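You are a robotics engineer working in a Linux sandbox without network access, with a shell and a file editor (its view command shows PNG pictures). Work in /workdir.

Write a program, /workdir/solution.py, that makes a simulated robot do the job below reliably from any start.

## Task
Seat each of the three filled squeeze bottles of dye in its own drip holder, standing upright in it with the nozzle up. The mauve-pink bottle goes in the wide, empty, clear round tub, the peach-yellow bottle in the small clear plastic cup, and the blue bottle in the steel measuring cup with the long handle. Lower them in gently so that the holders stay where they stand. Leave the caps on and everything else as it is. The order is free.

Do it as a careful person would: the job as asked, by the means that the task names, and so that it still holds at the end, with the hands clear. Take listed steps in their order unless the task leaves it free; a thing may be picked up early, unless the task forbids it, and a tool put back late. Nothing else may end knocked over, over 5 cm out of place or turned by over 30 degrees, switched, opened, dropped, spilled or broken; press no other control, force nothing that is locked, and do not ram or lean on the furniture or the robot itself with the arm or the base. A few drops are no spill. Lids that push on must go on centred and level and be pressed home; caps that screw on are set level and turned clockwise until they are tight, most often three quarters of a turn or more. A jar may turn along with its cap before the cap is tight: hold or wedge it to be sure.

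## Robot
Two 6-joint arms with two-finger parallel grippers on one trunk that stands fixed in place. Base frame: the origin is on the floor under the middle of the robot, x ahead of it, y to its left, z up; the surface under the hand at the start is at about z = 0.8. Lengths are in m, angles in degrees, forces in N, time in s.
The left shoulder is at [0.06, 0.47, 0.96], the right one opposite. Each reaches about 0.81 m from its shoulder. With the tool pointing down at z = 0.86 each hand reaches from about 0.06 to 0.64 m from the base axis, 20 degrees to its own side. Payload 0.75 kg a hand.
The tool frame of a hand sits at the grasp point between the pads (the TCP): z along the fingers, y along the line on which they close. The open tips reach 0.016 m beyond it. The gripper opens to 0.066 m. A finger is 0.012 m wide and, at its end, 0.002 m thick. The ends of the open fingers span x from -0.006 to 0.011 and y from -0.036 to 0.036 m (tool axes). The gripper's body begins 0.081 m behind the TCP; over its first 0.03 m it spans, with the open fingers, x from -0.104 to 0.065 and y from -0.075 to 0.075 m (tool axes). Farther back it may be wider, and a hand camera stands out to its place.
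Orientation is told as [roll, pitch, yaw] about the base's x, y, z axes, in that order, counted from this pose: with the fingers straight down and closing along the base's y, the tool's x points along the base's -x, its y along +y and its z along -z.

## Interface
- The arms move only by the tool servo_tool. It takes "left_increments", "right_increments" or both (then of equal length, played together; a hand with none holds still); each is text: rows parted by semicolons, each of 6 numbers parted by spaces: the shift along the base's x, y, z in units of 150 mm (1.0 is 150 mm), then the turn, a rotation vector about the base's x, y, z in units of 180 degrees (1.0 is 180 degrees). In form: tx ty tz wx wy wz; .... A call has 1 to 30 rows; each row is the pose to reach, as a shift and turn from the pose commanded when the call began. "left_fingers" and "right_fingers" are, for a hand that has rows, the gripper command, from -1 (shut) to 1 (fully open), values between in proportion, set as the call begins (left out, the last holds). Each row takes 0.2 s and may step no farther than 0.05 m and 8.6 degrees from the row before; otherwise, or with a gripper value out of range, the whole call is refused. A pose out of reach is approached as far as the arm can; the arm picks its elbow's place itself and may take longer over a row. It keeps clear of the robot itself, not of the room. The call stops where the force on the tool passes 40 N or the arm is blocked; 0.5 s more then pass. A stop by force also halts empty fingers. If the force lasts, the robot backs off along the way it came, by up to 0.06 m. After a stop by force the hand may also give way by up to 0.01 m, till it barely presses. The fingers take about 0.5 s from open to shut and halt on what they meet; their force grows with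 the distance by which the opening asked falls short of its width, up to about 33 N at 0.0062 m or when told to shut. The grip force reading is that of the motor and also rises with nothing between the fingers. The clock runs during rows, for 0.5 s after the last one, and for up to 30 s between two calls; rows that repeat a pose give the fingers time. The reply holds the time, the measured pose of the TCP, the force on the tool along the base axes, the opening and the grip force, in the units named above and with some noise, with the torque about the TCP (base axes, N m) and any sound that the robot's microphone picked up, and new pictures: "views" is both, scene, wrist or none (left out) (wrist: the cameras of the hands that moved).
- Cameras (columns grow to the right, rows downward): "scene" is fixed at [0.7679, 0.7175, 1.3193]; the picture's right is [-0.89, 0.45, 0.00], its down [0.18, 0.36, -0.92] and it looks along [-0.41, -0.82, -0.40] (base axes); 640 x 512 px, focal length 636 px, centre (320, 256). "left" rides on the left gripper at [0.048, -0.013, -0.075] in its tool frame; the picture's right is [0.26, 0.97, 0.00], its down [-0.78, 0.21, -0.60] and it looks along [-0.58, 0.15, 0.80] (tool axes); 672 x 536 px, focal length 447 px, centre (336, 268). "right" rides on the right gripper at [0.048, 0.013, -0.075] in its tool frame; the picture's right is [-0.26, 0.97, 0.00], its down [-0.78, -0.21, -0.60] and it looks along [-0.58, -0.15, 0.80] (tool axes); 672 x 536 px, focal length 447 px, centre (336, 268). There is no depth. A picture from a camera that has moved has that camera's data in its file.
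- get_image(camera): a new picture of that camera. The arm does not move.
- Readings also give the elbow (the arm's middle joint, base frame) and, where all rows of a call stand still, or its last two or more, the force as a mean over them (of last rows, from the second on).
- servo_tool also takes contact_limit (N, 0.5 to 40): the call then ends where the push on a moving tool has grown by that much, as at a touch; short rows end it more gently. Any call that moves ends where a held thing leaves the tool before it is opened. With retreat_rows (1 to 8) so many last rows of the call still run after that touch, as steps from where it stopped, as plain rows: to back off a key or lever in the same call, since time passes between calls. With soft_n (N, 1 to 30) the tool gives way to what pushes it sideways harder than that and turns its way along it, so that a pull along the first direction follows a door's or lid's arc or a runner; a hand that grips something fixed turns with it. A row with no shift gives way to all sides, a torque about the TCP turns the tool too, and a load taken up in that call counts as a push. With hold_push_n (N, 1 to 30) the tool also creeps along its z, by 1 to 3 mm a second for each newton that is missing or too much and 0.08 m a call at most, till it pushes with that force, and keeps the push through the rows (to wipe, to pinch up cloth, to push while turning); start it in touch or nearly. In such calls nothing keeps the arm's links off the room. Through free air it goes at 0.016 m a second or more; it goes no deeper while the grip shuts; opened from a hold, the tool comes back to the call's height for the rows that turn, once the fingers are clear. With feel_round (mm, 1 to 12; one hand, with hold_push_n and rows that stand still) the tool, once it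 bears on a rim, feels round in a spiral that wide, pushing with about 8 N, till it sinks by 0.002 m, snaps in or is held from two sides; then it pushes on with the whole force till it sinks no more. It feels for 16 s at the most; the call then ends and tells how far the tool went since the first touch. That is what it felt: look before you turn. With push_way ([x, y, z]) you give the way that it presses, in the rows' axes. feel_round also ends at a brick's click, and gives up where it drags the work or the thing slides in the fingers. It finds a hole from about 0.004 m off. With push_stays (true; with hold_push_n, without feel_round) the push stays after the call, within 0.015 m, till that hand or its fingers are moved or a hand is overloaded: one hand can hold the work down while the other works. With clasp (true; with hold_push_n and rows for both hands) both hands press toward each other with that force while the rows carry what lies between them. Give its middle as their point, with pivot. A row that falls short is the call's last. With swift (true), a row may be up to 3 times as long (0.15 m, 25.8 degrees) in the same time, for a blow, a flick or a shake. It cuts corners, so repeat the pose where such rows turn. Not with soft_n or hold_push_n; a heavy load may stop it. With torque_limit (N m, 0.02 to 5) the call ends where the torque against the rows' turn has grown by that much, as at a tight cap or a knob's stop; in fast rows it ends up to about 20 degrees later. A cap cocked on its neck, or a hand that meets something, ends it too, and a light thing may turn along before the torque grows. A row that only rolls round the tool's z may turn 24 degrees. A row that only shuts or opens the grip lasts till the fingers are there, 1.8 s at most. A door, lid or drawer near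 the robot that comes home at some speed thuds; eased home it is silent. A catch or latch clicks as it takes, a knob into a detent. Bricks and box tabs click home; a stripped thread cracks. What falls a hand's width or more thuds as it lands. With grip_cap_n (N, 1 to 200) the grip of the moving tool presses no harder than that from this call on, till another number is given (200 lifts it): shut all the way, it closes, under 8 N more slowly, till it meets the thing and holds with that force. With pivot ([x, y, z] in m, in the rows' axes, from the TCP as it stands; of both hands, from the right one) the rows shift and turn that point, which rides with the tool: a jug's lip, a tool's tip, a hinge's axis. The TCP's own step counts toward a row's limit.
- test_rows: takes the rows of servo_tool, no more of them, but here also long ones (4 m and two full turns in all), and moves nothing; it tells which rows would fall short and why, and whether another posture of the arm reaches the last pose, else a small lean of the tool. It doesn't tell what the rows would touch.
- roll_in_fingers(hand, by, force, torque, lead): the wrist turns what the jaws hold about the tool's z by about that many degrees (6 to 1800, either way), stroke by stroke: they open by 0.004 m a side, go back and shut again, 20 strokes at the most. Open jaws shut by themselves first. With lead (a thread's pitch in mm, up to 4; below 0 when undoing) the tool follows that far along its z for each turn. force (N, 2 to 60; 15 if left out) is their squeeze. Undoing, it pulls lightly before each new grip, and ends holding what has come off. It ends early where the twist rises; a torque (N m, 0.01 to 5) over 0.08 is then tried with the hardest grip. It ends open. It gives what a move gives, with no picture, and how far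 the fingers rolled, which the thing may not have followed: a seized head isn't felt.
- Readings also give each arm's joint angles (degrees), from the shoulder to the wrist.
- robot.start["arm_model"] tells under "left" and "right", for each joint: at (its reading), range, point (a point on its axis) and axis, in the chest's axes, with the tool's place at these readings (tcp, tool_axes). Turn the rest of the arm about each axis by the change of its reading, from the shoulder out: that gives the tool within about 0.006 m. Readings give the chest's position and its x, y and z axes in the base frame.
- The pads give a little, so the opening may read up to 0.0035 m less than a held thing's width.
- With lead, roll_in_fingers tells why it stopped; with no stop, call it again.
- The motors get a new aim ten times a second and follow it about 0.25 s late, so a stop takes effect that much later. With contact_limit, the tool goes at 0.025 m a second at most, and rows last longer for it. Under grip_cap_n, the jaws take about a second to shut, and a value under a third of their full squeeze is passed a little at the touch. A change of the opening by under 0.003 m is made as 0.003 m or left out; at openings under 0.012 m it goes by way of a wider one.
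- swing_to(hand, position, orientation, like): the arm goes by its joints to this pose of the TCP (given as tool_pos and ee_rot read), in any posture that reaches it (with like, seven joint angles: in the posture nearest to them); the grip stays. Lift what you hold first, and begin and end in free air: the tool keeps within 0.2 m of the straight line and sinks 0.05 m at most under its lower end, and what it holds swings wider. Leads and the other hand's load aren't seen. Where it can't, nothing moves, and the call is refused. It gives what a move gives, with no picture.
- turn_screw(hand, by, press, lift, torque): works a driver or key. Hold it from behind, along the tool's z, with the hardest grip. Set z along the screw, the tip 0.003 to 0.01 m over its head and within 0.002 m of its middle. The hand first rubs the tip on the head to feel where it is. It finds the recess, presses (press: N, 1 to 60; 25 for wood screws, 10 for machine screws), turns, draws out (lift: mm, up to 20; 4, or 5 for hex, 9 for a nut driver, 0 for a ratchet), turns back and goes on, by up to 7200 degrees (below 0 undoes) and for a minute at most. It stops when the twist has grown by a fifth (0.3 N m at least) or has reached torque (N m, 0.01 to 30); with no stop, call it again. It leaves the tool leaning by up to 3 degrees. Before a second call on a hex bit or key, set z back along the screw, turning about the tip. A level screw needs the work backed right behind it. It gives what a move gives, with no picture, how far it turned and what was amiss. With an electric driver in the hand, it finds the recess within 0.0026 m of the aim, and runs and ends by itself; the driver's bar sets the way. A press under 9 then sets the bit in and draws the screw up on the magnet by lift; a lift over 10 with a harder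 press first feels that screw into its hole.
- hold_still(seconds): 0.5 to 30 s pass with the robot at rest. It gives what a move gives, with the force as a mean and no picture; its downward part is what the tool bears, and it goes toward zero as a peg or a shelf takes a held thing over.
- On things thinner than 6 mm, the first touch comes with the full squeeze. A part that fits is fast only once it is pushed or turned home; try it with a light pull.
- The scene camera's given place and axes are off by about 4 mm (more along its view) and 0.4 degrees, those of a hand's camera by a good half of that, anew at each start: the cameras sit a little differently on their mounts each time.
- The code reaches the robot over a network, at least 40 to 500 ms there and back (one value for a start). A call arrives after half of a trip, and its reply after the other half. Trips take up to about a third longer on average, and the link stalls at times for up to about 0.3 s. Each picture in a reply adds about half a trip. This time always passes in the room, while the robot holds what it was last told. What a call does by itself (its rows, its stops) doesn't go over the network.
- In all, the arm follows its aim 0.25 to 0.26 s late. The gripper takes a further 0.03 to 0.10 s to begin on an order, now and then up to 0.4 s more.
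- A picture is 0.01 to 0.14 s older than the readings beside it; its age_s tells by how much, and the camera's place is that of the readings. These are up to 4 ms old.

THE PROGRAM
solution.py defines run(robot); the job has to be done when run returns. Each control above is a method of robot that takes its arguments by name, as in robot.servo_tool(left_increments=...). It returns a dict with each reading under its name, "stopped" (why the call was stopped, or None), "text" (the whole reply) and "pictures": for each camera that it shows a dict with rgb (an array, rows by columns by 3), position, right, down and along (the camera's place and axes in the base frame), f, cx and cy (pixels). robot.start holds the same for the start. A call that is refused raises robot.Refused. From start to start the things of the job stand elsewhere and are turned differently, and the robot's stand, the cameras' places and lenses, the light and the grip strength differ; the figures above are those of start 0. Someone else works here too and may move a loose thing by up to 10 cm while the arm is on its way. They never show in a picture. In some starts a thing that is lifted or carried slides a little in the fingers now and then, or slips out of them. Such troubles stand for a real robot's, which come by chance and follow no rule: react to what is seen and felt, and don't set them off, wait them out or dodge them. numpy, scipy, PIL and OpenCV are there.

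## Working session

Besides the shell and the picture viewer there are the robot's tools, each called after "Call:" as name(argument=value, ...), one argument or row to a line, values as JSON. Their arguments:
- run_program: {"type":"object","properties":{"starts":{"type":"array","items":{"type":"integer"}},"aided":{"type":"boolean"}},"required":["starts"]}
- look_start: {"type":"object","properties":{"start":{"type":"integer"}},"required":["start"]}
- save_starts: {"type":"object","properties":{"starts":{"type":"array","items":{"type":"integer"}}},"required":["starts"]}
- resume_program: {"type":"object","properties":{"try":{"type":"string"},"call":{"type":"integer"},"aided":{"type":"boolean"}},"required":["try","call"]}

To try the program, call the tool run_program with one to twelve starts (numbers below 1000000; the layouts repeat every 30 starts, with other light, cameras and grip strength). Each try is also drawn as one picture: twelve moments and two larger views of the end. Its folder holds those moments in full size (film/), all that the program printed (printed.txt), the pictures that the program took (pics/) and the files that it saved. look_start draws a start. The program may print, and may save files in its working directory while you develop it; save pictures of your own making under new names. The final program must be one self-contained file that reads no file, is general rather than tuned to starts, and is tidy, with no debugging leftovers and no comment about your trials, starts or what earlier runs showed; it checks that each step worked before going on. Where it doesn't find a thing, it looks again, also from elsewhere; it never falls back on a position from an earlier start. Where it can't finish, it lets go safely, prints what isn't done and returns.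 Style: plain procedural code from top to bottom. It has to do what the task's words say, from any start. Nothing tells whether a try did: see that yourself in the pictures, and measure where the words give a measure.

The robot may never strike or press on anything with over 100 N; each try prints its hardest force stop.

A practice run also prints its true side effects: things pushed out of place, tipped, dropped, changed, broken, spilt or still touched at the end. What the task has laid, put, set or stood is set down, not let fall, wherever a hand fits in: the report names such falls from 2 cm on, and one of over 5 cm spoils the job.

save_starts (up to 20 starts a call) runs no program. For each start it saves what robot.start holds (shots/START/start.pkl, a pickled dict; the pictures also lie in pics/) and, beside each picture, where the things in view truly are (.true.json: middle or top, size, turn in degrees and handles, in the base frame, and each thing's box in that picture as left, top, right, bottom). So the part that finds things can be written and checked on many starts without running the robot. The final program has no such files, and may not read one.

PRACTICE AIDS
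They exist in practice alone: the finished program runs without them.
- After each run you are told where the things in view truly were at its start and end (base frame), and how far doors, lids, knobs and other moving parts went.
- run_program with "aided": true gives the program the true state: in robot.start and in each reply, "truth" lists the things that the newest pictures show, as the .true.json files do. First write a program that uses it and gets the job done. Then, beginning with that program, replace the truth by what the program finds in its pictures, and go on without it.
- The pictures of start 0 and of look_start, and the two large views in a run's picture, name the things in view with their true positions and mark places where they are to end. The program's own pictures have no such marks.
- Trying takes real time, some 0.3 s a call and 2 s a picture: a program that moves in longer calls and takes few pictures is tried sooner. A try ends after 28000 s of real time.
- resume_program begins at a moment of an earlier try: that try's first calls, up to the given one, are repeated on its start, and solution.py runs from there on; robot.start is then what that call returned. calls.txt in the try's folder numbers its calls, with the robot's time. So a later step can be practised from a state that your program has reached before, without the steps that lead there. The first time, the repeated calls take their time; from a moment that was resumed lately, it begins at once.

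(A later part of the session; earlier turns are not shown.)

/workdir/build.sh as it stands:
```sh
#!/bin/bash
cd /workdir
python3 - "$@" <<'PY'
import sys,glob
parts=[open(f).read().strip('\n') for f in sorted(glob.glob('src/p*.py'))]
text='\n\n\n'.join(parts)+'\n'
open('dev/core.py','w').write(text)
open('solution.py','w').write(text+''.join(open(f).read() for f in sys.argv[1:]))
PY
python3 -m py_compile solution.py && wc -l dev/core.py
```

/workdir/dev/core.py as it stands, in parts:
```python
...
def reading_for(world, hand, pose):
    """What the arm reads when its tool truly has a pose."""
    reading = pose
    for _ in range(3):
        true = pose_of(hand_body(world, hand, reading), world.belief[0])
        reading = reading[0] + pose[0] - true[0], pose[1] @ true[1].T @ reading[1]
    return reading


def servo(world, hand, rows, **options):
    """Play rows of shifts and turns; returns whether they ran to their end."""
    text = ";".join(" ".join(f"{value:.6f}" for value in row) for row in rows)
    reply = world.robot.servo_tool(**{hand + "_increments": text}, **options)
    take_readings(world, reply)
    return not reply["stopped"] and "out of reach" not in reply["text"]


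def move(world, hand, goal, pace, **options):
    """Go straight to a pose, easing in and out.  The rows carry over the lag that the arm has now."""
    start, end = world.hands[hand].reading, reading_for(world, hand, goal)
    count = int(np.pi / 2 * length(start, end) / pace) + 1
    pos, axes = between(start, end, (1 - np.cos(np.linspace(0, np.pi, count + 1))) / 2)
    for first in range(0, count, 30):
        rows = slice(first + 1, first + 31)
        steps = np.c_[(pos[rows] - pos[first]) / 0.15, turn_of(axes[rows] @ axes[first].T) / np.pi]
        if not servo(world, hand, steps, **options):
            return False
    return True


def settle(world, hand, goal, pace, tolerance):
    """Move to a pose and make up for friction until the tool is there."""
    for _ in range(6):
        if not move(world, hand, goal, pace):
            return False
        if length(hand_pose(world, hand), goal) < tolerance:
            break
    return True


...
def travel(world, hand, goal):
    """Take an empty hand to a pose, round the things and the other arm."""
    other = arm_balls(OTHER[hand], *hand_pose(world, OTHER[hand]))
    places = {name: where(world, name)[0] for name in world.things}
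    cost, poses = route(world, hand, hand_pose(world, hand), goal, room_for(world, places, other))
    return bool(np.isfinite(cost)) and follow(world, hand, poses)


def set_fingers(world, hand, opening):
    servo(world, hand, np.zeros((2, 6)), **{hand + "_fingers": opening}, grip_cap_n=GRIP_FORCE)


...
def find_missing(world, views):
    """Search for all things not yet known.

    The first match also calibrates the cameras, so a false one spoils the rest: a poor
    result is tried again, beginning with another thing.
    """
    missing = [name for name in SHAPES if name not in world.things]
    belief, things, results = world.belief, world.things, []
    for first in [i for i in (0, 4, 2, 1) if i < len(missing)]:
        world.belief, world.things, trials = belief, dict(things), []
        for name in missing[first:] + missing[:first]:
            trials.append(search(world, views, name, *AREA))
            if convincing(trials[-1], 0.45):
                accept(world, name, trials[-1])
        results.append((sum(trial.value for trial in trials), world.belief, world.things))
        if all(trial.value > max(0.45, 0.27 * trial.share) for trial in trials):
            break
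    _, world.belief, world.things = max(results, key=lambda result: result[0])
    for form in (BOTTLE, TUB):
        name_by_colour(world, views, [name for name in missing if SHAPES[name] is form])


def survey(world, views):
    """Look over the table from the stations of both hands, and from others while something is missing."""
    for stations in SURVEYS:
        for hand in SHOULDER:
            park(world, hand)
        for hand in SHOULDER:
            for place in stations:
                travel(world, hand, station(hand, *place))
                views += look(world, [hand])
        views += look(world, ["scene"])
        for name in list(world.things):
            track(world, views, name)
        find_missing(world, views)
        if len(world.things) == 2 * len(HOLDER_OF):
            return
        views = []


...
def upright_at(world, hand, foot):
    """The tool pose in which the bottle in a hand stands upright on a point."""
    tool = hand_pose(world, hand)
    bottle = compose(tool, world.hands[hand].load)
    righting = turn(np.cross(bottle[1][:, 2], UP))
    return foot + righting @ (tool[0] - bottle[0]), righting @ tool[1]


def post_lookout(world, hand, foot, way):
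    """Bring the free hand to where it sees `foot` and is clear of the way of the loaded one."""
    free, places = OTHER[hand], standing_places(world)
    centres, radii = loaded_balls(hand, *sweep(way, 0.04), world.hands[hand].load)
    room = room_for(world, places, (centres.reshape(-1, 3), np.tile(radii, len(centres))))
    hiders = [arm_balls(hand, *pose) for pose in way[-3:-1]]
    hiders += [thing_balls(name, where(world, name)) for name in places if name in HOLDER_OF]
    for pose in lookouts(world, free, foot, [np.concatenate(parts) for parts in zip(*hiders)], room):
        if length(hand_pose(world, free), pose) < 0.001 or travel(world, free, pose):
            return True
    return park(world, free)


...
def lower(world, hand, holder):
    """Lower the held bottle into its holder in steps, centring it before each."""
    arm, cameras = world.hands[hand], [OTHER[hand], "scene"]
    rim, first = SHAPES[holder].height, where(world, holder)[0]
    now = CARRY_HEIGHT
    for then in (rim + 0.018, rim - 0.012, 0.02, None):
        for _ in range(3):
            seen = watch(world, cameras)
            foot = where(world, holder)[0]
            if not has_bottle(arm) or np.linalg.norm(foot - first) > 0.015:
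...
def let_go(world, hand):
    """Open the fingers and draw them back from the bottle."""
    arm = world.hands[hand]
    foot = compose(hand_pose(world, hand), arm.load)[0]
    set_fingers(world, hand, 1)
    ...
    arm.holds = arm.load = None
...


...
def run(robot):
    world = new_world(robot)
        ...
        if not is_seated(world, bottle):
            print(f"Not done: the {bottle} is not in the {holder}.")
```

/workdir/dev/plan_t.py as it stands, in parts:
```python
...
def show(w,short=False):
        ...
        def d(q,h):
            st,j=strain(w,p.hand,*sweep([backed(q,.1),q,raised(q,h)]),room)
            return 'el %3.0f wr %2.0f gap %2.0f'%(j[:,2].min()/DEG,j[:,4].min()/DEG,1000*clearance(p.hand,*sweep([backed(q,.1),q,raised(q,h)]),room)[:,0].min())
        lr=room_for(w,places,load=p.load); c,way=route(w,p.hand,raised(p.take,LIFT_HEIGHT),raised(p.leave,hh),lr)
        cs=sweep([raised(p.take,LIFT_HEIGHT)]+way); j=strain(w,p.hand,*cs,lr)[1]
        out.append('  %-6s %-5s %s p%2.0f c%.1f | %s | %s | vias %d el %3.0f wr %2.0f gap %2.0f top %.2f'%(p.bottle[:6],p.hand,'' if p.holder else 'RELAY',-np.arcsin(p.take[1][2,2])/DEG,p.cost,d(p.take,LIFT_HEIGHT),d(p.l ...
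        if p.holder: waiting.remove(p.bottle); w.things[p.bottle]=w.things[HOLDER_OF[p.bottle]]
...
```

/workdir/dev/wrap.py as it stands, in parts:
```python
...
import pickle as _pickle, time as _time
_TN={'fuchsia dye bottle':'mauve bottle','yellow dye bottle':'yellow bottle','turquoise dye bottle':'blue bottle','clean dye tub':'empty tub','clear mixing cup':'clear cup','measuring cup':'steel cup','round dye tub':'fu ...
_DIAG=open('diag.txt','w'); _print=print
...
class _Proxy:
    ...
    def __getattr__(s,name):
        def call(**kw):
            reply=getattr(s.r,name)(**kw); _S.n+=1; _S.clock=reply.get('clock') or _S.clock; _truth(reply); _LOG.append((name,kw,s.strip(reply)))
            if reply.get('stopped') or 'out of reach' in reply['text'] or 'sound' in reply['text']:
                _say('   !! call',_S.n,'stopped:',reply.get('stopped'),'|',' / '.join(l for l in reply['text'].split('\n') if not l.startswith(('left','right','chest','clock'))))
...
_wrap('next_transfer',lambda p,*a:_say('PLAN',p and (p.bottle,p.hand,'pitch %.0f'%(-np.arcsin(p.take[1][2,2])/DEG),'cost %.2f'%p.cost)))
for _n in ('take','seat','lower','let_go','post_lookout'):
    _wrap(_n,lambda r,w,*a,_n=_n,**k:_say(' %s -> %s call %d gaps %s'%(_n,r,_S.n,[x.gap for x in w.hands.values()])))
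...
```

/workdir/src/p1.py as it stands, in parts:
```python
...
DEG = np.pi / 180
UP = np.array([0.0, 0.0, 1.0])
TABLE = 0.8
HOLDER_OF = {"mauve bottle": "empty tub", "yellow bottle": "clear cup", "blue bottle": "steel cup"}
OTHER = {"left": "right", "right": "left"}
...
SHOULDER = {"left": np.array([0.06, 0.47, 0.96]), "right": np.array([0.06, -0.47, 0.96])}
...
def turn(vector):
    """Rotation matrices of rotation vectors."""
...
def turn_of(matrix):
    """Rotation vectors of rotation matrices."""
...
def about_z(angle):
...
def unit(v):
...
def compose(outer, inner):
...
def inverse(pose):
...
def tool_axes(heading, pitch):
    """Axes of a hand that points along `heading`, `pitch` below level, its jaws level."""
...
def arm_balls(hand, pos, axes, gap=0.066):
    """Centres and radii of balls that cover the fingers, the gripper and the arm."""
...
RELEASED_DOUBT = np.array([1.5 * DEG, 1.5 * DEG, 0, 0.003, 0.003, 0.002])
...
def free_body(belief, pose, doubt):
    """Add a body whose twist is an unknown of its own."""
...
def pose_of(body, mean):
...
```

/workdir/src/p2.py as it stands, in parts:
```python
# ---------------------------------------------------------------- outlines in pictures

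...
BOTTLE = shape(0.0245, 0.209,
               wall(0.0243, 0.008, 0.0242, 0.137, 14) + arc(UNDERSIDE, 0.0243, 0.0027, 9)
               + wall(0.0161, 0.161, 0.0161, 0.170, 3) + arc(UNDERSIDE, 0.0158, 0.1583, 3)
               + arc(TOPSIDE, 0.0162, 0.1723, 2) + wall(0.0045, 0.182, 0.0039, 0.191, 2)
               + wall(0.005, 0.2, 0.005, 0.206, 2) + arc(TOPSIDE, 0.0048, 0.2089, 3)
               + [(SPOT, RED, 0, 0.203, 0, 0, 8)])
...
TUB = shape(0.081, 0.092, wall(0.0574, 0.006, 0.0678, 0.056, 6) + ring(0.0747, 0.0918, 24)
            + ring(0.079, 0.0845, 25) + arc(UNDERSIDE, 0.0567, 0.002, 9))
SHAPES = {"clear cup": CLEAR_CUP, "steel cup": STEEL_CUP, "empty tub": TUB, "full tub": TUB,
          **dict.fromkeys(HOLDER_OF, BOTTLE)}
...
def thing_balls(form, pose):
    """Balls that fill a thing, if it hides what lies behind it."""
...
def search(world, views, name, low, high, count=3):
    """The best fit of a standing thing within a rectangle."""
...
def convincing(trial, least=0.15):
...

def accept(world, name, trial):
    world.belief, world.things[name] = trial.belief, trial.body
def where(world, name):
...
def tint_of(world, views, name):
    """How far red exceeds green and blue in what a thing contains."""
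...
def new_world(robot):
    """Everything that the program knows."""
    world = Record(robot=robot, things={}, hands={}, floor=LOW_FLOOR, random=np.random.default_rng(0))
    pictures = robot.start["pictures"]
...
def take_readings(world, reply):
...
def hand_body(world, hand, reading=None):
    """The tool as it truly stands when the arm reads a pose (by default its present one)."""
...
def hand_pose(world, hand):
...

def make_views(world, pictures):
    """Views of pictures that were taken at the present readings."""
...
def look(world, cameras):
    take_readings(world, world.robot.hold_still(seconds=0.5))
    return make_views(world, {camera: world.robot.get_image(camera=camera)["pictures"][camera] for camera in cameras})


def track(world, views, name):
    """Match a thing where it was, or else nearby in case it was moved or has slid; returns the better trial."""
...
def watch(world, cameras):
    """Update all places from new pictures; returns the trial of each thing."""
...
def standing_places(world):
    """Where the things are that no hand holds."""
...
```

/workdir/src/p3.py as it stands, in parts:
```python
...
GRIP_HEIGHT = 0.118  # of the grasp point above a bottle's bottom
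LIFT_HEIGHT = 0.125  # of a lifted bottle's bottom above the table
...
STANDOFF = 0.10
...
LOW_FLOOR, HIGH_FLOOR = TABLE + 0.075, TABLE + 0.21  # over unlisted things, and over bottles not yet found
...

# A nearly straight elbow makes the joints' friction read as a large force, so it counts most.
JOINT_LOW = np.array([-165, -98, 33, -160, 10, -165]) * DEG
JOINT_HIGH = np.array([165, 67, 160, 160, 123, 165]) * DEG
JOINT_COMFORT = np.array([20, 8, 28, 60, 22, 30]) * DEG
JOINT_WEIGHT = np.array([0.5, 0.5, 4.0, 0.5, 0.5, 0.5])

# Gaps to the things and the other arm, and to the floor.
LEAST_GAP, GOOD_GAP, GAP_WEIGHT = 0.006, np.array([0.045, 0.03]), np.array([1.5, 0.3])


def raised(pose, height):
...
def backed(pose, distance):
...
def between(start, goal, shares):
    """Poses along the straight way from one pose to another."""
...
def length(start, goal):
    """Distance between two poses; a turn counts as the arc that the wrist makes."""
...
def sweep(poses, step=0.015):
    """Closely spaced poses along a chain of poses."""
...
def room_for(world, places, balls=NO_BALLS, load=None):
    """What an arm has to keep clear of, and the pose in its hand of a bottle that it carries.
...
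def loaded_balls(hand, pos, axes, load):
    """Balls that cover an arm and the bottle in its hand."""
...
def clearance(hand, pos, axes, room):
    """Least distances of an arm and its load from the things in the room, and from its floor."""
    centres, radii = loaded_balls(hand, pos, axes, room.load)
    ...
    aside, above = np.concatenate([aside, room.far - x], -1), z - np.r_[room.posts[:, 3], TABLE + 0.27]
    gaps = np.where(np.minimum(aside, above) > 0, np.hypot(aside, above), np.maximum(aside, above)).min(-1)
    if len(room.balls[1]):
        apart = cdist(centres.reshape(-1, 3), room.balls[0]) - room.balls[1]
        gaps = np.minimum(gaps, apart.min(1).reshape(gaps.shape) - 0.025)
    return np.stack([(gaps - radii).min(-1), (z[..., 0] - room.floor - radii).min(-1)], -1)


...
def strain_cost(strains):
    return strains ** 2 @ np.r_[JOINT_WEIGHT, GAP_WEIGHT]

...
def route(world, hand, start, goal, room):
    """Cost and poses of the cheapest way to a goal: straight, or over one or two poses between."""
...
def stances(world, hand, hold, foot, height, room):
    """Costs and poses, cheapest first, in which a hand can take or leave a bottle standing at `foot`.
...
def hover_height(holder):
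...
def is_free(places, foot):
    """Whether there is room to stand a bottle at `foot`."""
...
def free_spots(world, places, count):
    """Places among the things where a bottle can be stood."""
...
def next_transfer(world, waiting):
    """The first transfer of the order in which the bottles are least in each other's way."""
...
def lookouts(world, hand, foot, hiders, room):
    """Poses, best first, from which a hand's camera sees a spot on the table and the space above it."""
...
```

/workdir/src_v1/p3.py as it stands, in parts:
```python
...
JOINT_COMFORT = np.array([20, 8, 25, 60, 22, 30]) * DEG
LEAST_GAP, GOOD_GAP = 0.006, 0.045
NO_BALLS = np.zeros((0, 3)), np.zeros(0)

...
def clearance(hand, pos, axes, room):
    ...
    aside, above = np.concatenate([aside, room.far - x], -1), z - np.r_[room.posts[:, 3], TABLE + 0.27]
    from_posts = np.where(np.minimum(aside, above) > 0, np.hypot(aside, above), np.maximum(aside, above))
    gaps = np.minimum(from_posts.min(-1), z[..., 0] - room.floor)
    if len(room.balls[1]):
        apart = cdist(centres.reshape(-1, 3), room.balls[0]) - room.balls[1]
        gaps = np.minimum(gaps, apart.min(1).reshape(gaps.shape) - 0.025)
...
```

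```bash
cd /workdir && python3 - <<'E'
def sub(path,old,new,count=1):
    s=open(path).read(); assert s.count(old)>=1,(path,old); open(path,'w').write(s.replace(old,new,count))
p='src/p3.py'
sub(p,'''
# Gaps to the things and the other arm, and to the floor.
LEAST_GAP, GOOD_GAP, GAP_WEIGHT = 0.006, np.array([0.045, 0.03]), np.array([1.5, 0.3])
''','''LEAST_GAP, GOOD_GAP = 0.006, 0.045
''')
sub(p,'''    """Least distances of an arm and its load from the things in the room, and from its floor."""''','''    """Distances of an arm and its load from the room's floor, from each post and from its balls."""''')
sub(p,'''    gaps = np.where(np.minimum(aside, above) > 0, np.hypot(aside, above), np.maximum(aside, above)).min(-1)
    if len(room.balls[1]):
        apart = cdist(centres.reshape(-1, 3), room.balls[0]) - room.balls[1]
        gaps = np.minimum(gaps, apart.min(1).reshape(gaps.shape) - 0.025)
    return np.stack([(gaps - radii).min(-1), (z[..., 0] - room.floor - radii).min(-1)], -1)
''','''    from_posts = np.where(np.minimum(aside, above) > 0, np.hypot(aside, above), np.maximum(aside, above))
    from_balls = (cdist(centres.reshape(-1, 3), room.balls[0]) - room.balls[1] - 0.025).min(1, initial=np.inf)
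    return (np.concatenate([z - room.floor, from_posts, from_balls.reshape(z.shape)], -1) - radii[:, None]).min(-2)
''')
sub(p,'''    return strains ** 2 @ np.r_[JOINT_WEIGHT, GAP_WEIGHT]''','''    return strains[..., :6] ** 2 @ JOINT_WEIGHT + 0.3 * strains[..., 6] ** 2 + 1.2 * (strains[..., 7:] ** 2).sum(-1)''')
sub(p,'''JOINT_LOW = np''','''JOINT_LOW = np''')
sub(p,'''# A nearly straight elbow makes the joints' friction read as a large force, so it counts most.
''','')
sub(p,'''JOINT_WEIGHT = np.array([0.5, 0.5, 4.0, 0.5, 0.5, 0.5])
''','''JOINT_WEIGHT = np.array([0.5, 0.5, 4.0, 0.5, 0.5, 0.5])  # on a stretched elbow, friction reads as a large force
''')
p='src/p2.py'
sub(p,'''def accept(world''','''def confirmed(trial):
    """Whether a thing shows where it was expected, which takes less than finding it anew."""
    return trial.value > max(0.12, 0.1 * trial.share)


def accept(world''')
sub(p,'''def make_views(world, pictures):''','''def release(world, hand):
    """Take the bottle of a hand to stand on the table under where it hung."""
    arm = world.hands[hand]
    foot = np.r_[compose(hand_pose(world, hand), arm.load)[0][:2], TABLE + 0.002]
    world.belief, world.things[arm.holds] = free_body(world.belief, (foot, np.eye(3)), RELEASED_DOUBT)
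    arm.holds = arm.load = None


def make_views(world, pictures):''')
sub(p,'''    take_readings(world, world.robot.hold_still(seconds=0.5))
    return make_views(world, {camera: world.robot.get_image(camera=camera)["pictures"][camera] for camera in cameras})
''','''    """New views, once the arms are at rest.  A bottle that has left the fingers is held no longer."""
    take_readings(world, world.robot.hold_still(seconds=0.5))
    for hand, arm in world.hands.items():
        if arm.holds and arm.gap < 0.02:
            release(world, hand)
    return make_views(world, {name: world.robot.get_image(camera=name)["pictures"][name] for name in cameras})
''')
E
cat > src/p4.py <<'E'
# ---------------------------------------------------------------- moving

FAST, CAREFUL, SLOW = 0.028, 0.018, 0.008  # most that a hand moves in one row
GRIP_FORCE = 15


def reading_for(world, hand, pose):
    """What the arm reads when its tool truly has a pose."""
    reading = pose
    for _ in range(3):
        true = pose_of(hand_body(world, hand, reading), world.belief[0])
        reading = reading[0] + pose[0] - true[0], pose[1] @ true[1].T @ reading[1]
    return reading


def servo(world, hand, rows, **options):
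    """Play rows of shifts and turns; returns whether they ran to their end."""
    text = ";".join(" ".join(f"{value:.6f}" for value in row) for row in rows)
    try:
        reply = world.robot.servo_tool(**{hand + "_increments": text}, **options)
    except world.robot.Refused:
        return False
    take_readings(world, reply)
    return not reply["stopped"] and "out of reach" not in reply["text"]


def move(world, hand, goal, pace):
    """Go straight to a pose, easing in and out.  The rows carry over the lag that the arm has now."""
    start, end = world.hands[hand].reading, reading_for(world, hand, goal)
    count = int(np.pi / 2 * length(start, end) / pace) + 1
    pos, axes = between(start, end, (1 - np.cos(np.linspace(0, np.pi, count + 1))) / 2)
    for first in range(0, count, 30):
        rows = slice(first + 1, first + 31)
        steps = np.c_[(pos[rows] - pos[first]) / 0.15, turn_of(axes[rows] @ axes[first].T) / np.pi]
        if not servo(world, hand, steps):
            return False
    return True


def settle(world, hand, goal, pace, tolerance):
    """Move to a pose and make up for friction until the tool is there."""
    for _ in range(6):
        if not move(world, hand, goal, pace):
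            return False
        if length(hand_pose(world, hand), goal) < tolerance:
            break
    return True


def follow(world, hand, poses):
    pace = CAREFUL if world.hands[hand].holds else FAST
    return all(settle(world, hand, pose, pace, 0.012) for pose in poses)


def travel(world, hand, goal):
    """Take an empty hand to a pose, round the things and the other arm."""
    other = arm_balls(OTHER[hand], *hand_pose(world, OTHER[hand]))
    room = room_for(world, {name: where(world, name)[0] for name in world.things}, other)
    for _ in range(2):
        cost, poses = route(world, hand, hand_pose(world, hand), goal, room)
        if np.isfinite(cost) and follow(world, hand, poses):
            return True
    return False


def set_fingers(world, hand, opening):
    servo(world, hand, np.zeros((2, 6)), **{hand + "_fingers": opening}, grip_cap_n=GRIP_FORCE)


# ---------------------------------------------------------------- the survey

# Stations of a hand: bearing inward from its shoulder, distance, height, pitch, and heading from that bearing.
PARK = 10, 0.25, 1.18, 80, 0
SURVEYS = [[(62, 0.40, 1.20, 85, -35), (45, 0.24, 1.20, 80, 5), (18, 0.25, 1.18, 80, 0)],
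           [(72, 0.42, 1.14, 80, -20), (42, 0.40, 1.16, 80, 10), (28, 0.33, 1.17, 80, -10)]]
AREA = np.array([0.15, -0.62]), np.array([0.86, 0.62])
TINT = {"blue bottle": (-0.07, -0.10), "mauve bottle": (0.01, 0.03), "yellow bottle": (0.05, 0.22),
        "empty tub": (0.04, 0.06), "full tub": (0.45, 0.35)}


def station(hand, bearing, distance, height, pitch, swerve):
    inward = DEG if hand == "right" else -DEG
    pos = SHOULDER[hand] + about_z(bearing * inward) @ [distance, 0, height - SHOULDER[hand][2]]
    return pos, tool_axes((bearing + swerve) * inward, pitch * DEG)


def park(world, hand):
    goal = station(hand, *PARK)
    return length(hand_pose(world, hand), goal) < 0.06 or travel(world, hand, goal)


def name_by_colour(world, views, names):
    """Share out the names of things of one shape among those that have been found."""
    found = [name for name in names if name in world.things]
    tints = [tint_of(world, views, name) for name in found]
    best = min(permutations(names, len(found)),
               key=lambda order: sum(np.nansum((tint - TINT[name]) ** 2) for tint, name in zip(tints, order)))
    world.things.update(zip(best, [world.things.pop(name) for name in found]))


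def find_missing(world, views):
    """Search for all things not yet known.

    The first match also calibrates the cameras, so a false one spoils the rest: a poor
    result is tried again, beginning with another thing.
    """
    missing = [name for name in SHAPES if name not in world.things]
    belief, things, results = world.belief, world.things, []
    for first in [i for i in (0, 4, 2, 1) if i == 0 or i < len(missing)]:
        world.belief, world.things, trials = belief, dict(things), []
        for name in missing[first:] + missing[:first]:
            trials.append(search(world, views, name, *AREA))
            if convincing(trials[-1], 0.45):
                accept(world, name, trials[-1])
        results.append((sum(trial.value for trial in trials), world.belief, world.things))
        if all(trial.value > max(0.45, 0.27 * trial.share) for trial in trials):
            break
    _, world.belief, world.things = max(results, key=lambda result: result[0])


def all_known(world):
    return all(bottle in world.things and holder in world.things for bottle, holder in HOLDER_OF.items())


def survey(world, views):
    """Look over the table from the stations of both hands, and from others while something is missing."""
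    missing = [name for name in SHAPES if name not in world.things]
    world.floor = HIGH_FLOOR
    for stations in SURVEYS:
        for hand in SHOULDER:
            park(world, hand)
        for hand in SHOULDER:
            for place in stations:
                travel(world, hand, station(hand, *place))
                views += look(world, [hand])
        views += look(world, ["scene"])
        for name in list(world.things):
            track(world, views, name)
        find_missing(world, views)
        for form in (BOTTLE, TUB):
            name_by_colour(world, views, [name for name in missing if SHAPES[name] is form])
        if all_known(world):
            break
        views = []
    world.floor = LOW_FLOOR


# ---------------------------------------------------------------- taking and seating a bottle

def has_bottle(arm):
    """Whether the fingers are round a bottle's body."""
    return 0.038 < arm.gap < 0.054


def has_changed(world, places):
    """Whether a thing no longer stands where it did."""
    return any(np.linalg.norm(where(world, name)[0] - foot) > 0.015 for name, foot in places.items())


def reach_round(world, plan):
    """Go in from the standoff till the open fingers are round the bottle, looking on the way."""
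    hand, places = plan.hand, plan.places
    for now, then in ((STANDOFF, 0.05), (0.05, 0.0)):
        seen = watch(world, [hand, "scene"])[plan.bottle]
        if not confirmed(seen):
            world.lost.add(plan.bottle)
            return False
        foot, axes = where(world, plan.bottle)
        grasp = foot + GRIP_HEIGHT * axes[:, 2], plan.take[1]
        if has_changed(world, places) or not (settle(world, hand, backed(grasp, now), SLOW, 0.006) and
                                              settle(world, hand, backed(grasp, then), SLOW, 0.003 + 0.1 * then)):
            return False
    return True


def take(world, plan):
    """Grip a bottle by its upper body; if that fails, the open hand goes back to the standoff."""
    hand, arm = plan.hand, world.hands[plan.hand]
    plan.places = standing_places(world)
    if not travel(world, hand, backed(plan.take, STANDOFF)):
        return False
    if reach_round(world, plan):
        set_fingers(world, hand, -1)
        if has_bottle(arm):
            foot, axes = compose(inverse(hand_pose(world, hand)), where(world, plan.bottle))
            spine, across = unit(axes[:, 2] * [1, 0, 1]), np.array([0.0, 1.0, 0.0])
            arm.grip = foot * [1, 0, 1], np.c_[np.cross(across, spine), across, spine]
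            arm.holds, arm.load, arm.slide = plan.bottle, arm.grip, None
            return True
        set_fingers(world, hand, 1)
    move(world, hand, backed(plan.take, STANDOFF), SLOW)
    return False


def hanging_foot(world, hand):
    return compose(hand_pose(world, hand), world.hands[hand].load)[0]


def upright_at(world, hand, foot):
    """The tool pose in which the bottle in a hand stands upright on a point."""
    tool = hand_pose(world, hand)
    bottle = compose(tool, world.hands[hand].load)
    righting = turn(np.cross(bottle[1][:, 2], UP))
    return foot + righting @ (tool[0] - bottle[0]), righting @ tool[1]


def post_lookout(world, hand, foot, way):
    """Bring the free hand to where it sees `foot` and is clear of the way of the loaded one."""
    free, places = OTHER[hand], standing_places(world)
    centres, radii = loaded_balls(hand, *sweep(way, 0.04), world.hands[hand].load)
    room = room_for(world, places, (centres.reshape(-1, 3), np.tile(radii, len(centres))))
    hiders = [arm_balls(hand, *pose) for pose in way[-3:-1]]
    hiders += [thing_balls(BOTTLE, where(world, name)) for name in places if name in HOLDER_OF]
    for pose in lookouts(world, free, foot, [np.concatenate(parts) for parts in zip(*hiders)], room):
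        if length(hand_pose(world, free), pose) < 0.001 or travel(world, free, pose):
            return True
    return park(world, free)


def plan_carry(world, hand, foot, height):
    """Poses that lift the held bottle and bring it to `height` over `foot`, and the pose that stands it there."""
    load, places, here = world.hands[hand].load, standing_places(world), hanging_foot(world, hand)
    lifted = upright_at(world, hand, np.r_[here[:2], max(here[2], TABLE + LIFT_HEIGHT)])
    hold, ways = upright_at(world, hand, np.zeros(3)), []
    for cost, leave in stances(world, hand, hold, foot, height, room_for(world, places))[:20:2]:
        more, poses = route(world, hand, lifted, raised(leave, height), room_for(world, places, load=load))
        if np.isfinite(more):
            ways.append((cost + more, [lifted, *poses], leave))
        if len(ways) == 4:
            break
    return min(ways, key=lambda way: way[0])[1:] if ways else (None, None)


def carry(world, hand, foot, height):
    """Lift the held bottle and bring it over `foot`.  Breaks off when a thing has moved or the bottle has slid."""
    arm, places = world.hands[hand], standing_places(world)
    way, leave = plan_carry(world, hand, foot, height)
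    if not way or not post_lookout(world, hand, foot, [hand_pose(world, hand), *way, leave, backed(leave, STANDOFF)]):
        return False
    hold = inverse(arm.load)[0]
    for poses in (way[:1], way[1:]):
        watch(world, [OTHER[hand], "scene"])
        if not arm.holds or has_changed(world, places) or inverse(arm.load)[0][2] > hold[2] + 0.008:
            return False
        if not follow(world, hand, poses):
            watch(world, [OTHER[hand], "scene"])
            return False
    return True


def descend(world, hand, foot, height):
    """Lower the held bottle to `height` over `foot`, in steps short enough to correct its drift."""
    now = hanging_foot(world, hand)[2] - foot[2]
    steps = np.linspace(now, height, int(abs(now - height) / 0.02) + 2)[1:]
    return (all(move(world, hand, upright_at(world, hand, foot + step * UP), SLOW) for step in steps)
            and settle(world, hand, upright_at(world, hand, foot + height * UP), SLOW, 0.003))


def touch_down(world, hand, foot):
    """Ease the held bottle down the last bit; returns whether it is then seen to be down."""
    for height in (0.008, 0.002, -0.001):
        move(world, hand, upright_at(world, hand, foot + height * UP), SLOW / 2)
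    watch(world, [OTHER[hand], "scene"])
    return not world.hands[hand].holds or hanging_foot(world, hand)[2] < TABLE + 0.014


def centre(world, hand, holder, tolerance):
    """Look, and shift the held bottle till it hangs over the middle of its holder."""
    arm, places, rim = world.hands[hand], standing_places(world), SHAPES[holder].height
    for _ in range(4):
        seen = watch(world, [OTHER[hand], "scene"])
        if not arm.holds or has_changed(world, places):
            return False
        foot, bottom = where(world, holder)[0], hanging_foot(world, hand)
        if bottom[2] > TABLE + rim:
            world.lost.update(name for name in (holder, arm.holds) if not confirmed(seen[name]))
        off = np.linalg.norm((bottom - foot)[:2])
        if world.lost or off < tolerance:
            break
        if not settle(world, hand, upright_at(world, hand, np.r_[foot[:2], bottom[2]]), SLOW, 0.002):
            return False
    return not world.lost and off < 2 * tolerance


def lower(world, hand, holder):
    """Lower the held bottle into its holder in steps, centring it before each."""
    rim = SHAPES[holder].height
    for tolerance, height in ((0.008, rim + 0.018), (0.003, rim - 0.012), (0.003, 0.02)):
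        if not (centre(world, hand, holder, tolerance) and descend(world, hand, where(world, holder)[0], height)):
            return False
    return centre(world, hand, holder, 0.003) and touch_down(world, hand, where(world, holder)[0])


def seat(world, hand, holder):
    """Carry the held bottle to its holder and stand it there; follows a holder that has been moved."""
    arm = world.hands[hand]
    for _ in range(5):
        if not (arm.holds and has_bottle(arm)) or world.lost:
            break
        if carry(world, hand, where(world, holder)[0], hover_height(holder)) and lower(world, hand, holder):
            return True
    return False


def put_down(world, hand, spot):
    """Stand the held bottle on the table: on `spot`, or where there is room for it."""
    arm = world.hands[hand]
    for foot in [spot, spot, *free_spots(world, standing_places(world), 8)]:
        if not arm.holds:
            return
        if not is_free(standing_places(world), foot):
            continue
        near = np.linalg.norm((hanging_foot(world, hand) - foot)[:2]) < 0.015
        if ((near or carry(world, hand, foot, LIFT_HEIGHT)) and descend(world, hand, foot, 0.02)
                and touch_down(world, hand, foot)):
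            return
    if arm.holds:
        foot = np.r_[hanging_foot(world, hand)[:2], TABLE]
        descend(world, hand, foot, 0.02)
        touch_down(world, hand, foot)


def let_go(world, hand):
    """Open the fingers and draw them back from the bottle."""
    touching = world.hands[hand].gap > 0.003
    if world.hands[hand].holds:
        release(world, hand)
    set_fingers(world, hand, 1)
    tool = hand_pose(world, hand)
    for distance in (0.03, STANDOFF) if touching else ():
        move(world, hand, backed(tool, distance), SLOW * 1.5)


def transfer(world, plan):
    """Take a bottle and leave it standing, in its holder if possible; both hands end empty and parked."""
    hand = plan.hand
    if take(world, plan):
        if not (plan.holder and seat(world, hand, plan.holder)):
            put_down(world, hand, plan.spot)
        let_go(world, hand)
        if not confirmed(watch(world, [hand, OTHER[hand], "scene"])[plan.bottle]):
            world.lost.add(plan.bottle)
    for name in world.lost:
        del world.things[name]
    for side in (OTHER[hand], hand):
        park(world, side)


def is_seated(world, bottle):
    holder = HOLDER_OF[bottle]
    if bottle not in world.things or holder not in world.things:
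        return False
    return np.linalg.norm((where(world, bottle)[0] - where(world, holder)[0])[:2]) < SHAPES[holder].radius - 0.02


def run(robot):
    world = new_world(robot)
    survey(world, make_views(world, robot.start["pictures"]))
    for _ in range(14):
        waiting = [bottle for bottle, holder in HOLDER_OF.items()
                   if bottle in world.things and holder in world.things and not is_seated(world, bottle)]
        plan = next_transfer(world, waiting) if waiting else None
        if not plan:
            break
        world.lost = set()
        transfer(world, plan)
        if world.lost:
            survey(world, [])
        else:
            watch(world, ["scene"])
    for hand in SHOULDER:
        park(world, hand)
    for bottle, holder in HOLDER_OF.items():
        if not is_seated(world, bottle):
            print(f"Not done: the {bottle} is not in the {holder}.")
E
sed -i "s/for _n in ('take','seat','lower','let_go','post_lookout'):/for _n in ('take','seat','lower','let_go','post_lookout','carry','put_down'):/" dev/wrap.py
sed -i 's/room)\[:,0\].min())/room)[:,1:].min())/; s/lr)\[:,0\].min()/lr)[:,1:].min()/' dev/plan_t.py
./build.sh dev/wrap.py; cd dev;  python3 plan_t.py 0 2 7 15 19
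```

```text
1292 dev/core.py
layout 0 t 4.2
  yellow right  p45 c0.6 | el  95 wr 51 gap 149 | el  88 wr 34 gap 23 | vias 0 el  88 wr 49 gap 35 top 1.04
  blue b right  p20 c1.1 | el  54 wr 49 gap 34 | el  56 wr 25 gap 54 | vias 1 el  54 wr 28 gap 35 top 1.04
  mauve  left   p45 c1.0 | el 100 wr 50 gap 80 | el  74 wr 44 gap 11 | vias 0 el  74 wr 61 gap 31 top 1.06
layout 2 t 4.1
  mauve  left   p45 c1.0 | el  96 wr 62 gap 56 | el  73 wr 45 gap 11 | vias 0 el  73 wr 61 gap 30 top 1.06
  yellow right  p45 c0.6 | el  94 wr 51 gap 97 | el  73 wr 45 gap 23 | vias 0 el  73 wr 59 gap 35 top 1.04
  blue b left   p30 c0.9 | el  99 wr 61 gap 155 | el  52 wr 37 gap 30 | vias 0 el  52 wr 45 gap 34 top 1.04
layout 7 t 3.1
  mauve  left   p45 c1.0 | el  91 wr 42 gap 42 | el  59 wr 43 gap 11 | vias 0 el  59 wr 56 gap 27 top 1.06
  yellow right  p45 c0.6 | el  93 wr 59 gap 44 | el  74 wr 45 gap 23 | vias 0 el  74 wr 59 gap 35 top 1.04
  blue b right  p45 c0.4 | el  85 wr 38 gap 101 | el  77 wr 45 gap 51 | vias 0 el  77 wr 53 gap 35 top 1.04
layout 15 t 3.3
  mauve  left   p45 c1.0 | el  91 wr 51 gap 40 | el  57 wr 40 gap 11 | vias 0 el  57 wr 58 gap 29 top 1.06
  yellow right  p45 c0.7 | el 102 wr 50 gap 83 | el  74 wr 49 gap 23 | vias 0 el  74 wr 63 gap 35 top 1.04
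  blue b right  p45 c0.3 | el  67 wr 34 gap 72 | el  72 wr 30 gap 51 | vias 0 el  67 wr 43 gap 35 top 1.04
layout 19 t 3.4
  mauve  left   p45 c1.0 | el 116 wr 69 gap 187 | el  69 wr 37 gap 11 | vias 0 el  69 wr 54 gap 32 top 1.06
  yellow right  p25 c1.1 | el 120 wr 71 gap 109 | el  53 wr 19 gap 25 | vias 0 el  53 wr 28 gap 35 top 1.04
  blue b right  p45 c0.4 | el  75 wr 32 gap 62 | el  88 wr 30 gap 51 | vias 0 el  75 wr 42 gap 35 top 1.04
```

```bash
cd /workdir && python3 - <<'E'
def sub(path,old,new,count=1):
    s=open(path).read(); assert s.count(old)>=1,(path,old); open(path,'w').write(s.replace(old,new,count))
p='src/p4.py'
sub(p,'''    """Take a bottle and leave it standing, in its holder if possible; both hands end empty and parked."""''','''    """Take a bottle and leave it standing, in its holder if possible.  Things lost from sight are forgotten."""''')
sub(p,'''    for name in world.lost:
        del world.things[name]
    for side in (OTHER[hand], hand):
        park(world, side)
''','''    while world.lost:
        del world.things[world.lost.pop()]
''')
sub(p,'''        world.lost = set()
        transfer(world, plan)
        if world.lost:
            survey(world, [])
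        else:
            watch(world, ["scene"])
''','''        transfer(world, plan)
        if all_known(world):
            park(world, OTHER[plan.hand])
            park(world, plan.hand)
            watch(world, ["scene"])
        else:
            survey(world, [])
''')
sub(p,'''def reach_round(world, plan):
    """Go in from the standoff till the open fingers are round the bottle, looking on the way."""
    hand, places = plan.hand, plan.places
''','''def reach_round(world, plan):
    """Go in from the standoff till the open fingers are round the bottle, looking on the way."""
    hand, places = plan.hand, standing_places(world)
''')
sub(p,'''    plan.places = standing_places(world)
''','')
sub('src/p2.py','things={}, hands={}, floor','things={}, lost=set(), hands={}, floor')
E
./build.sh dev/wrap.py
```

```text
1290 dev/core.py
```

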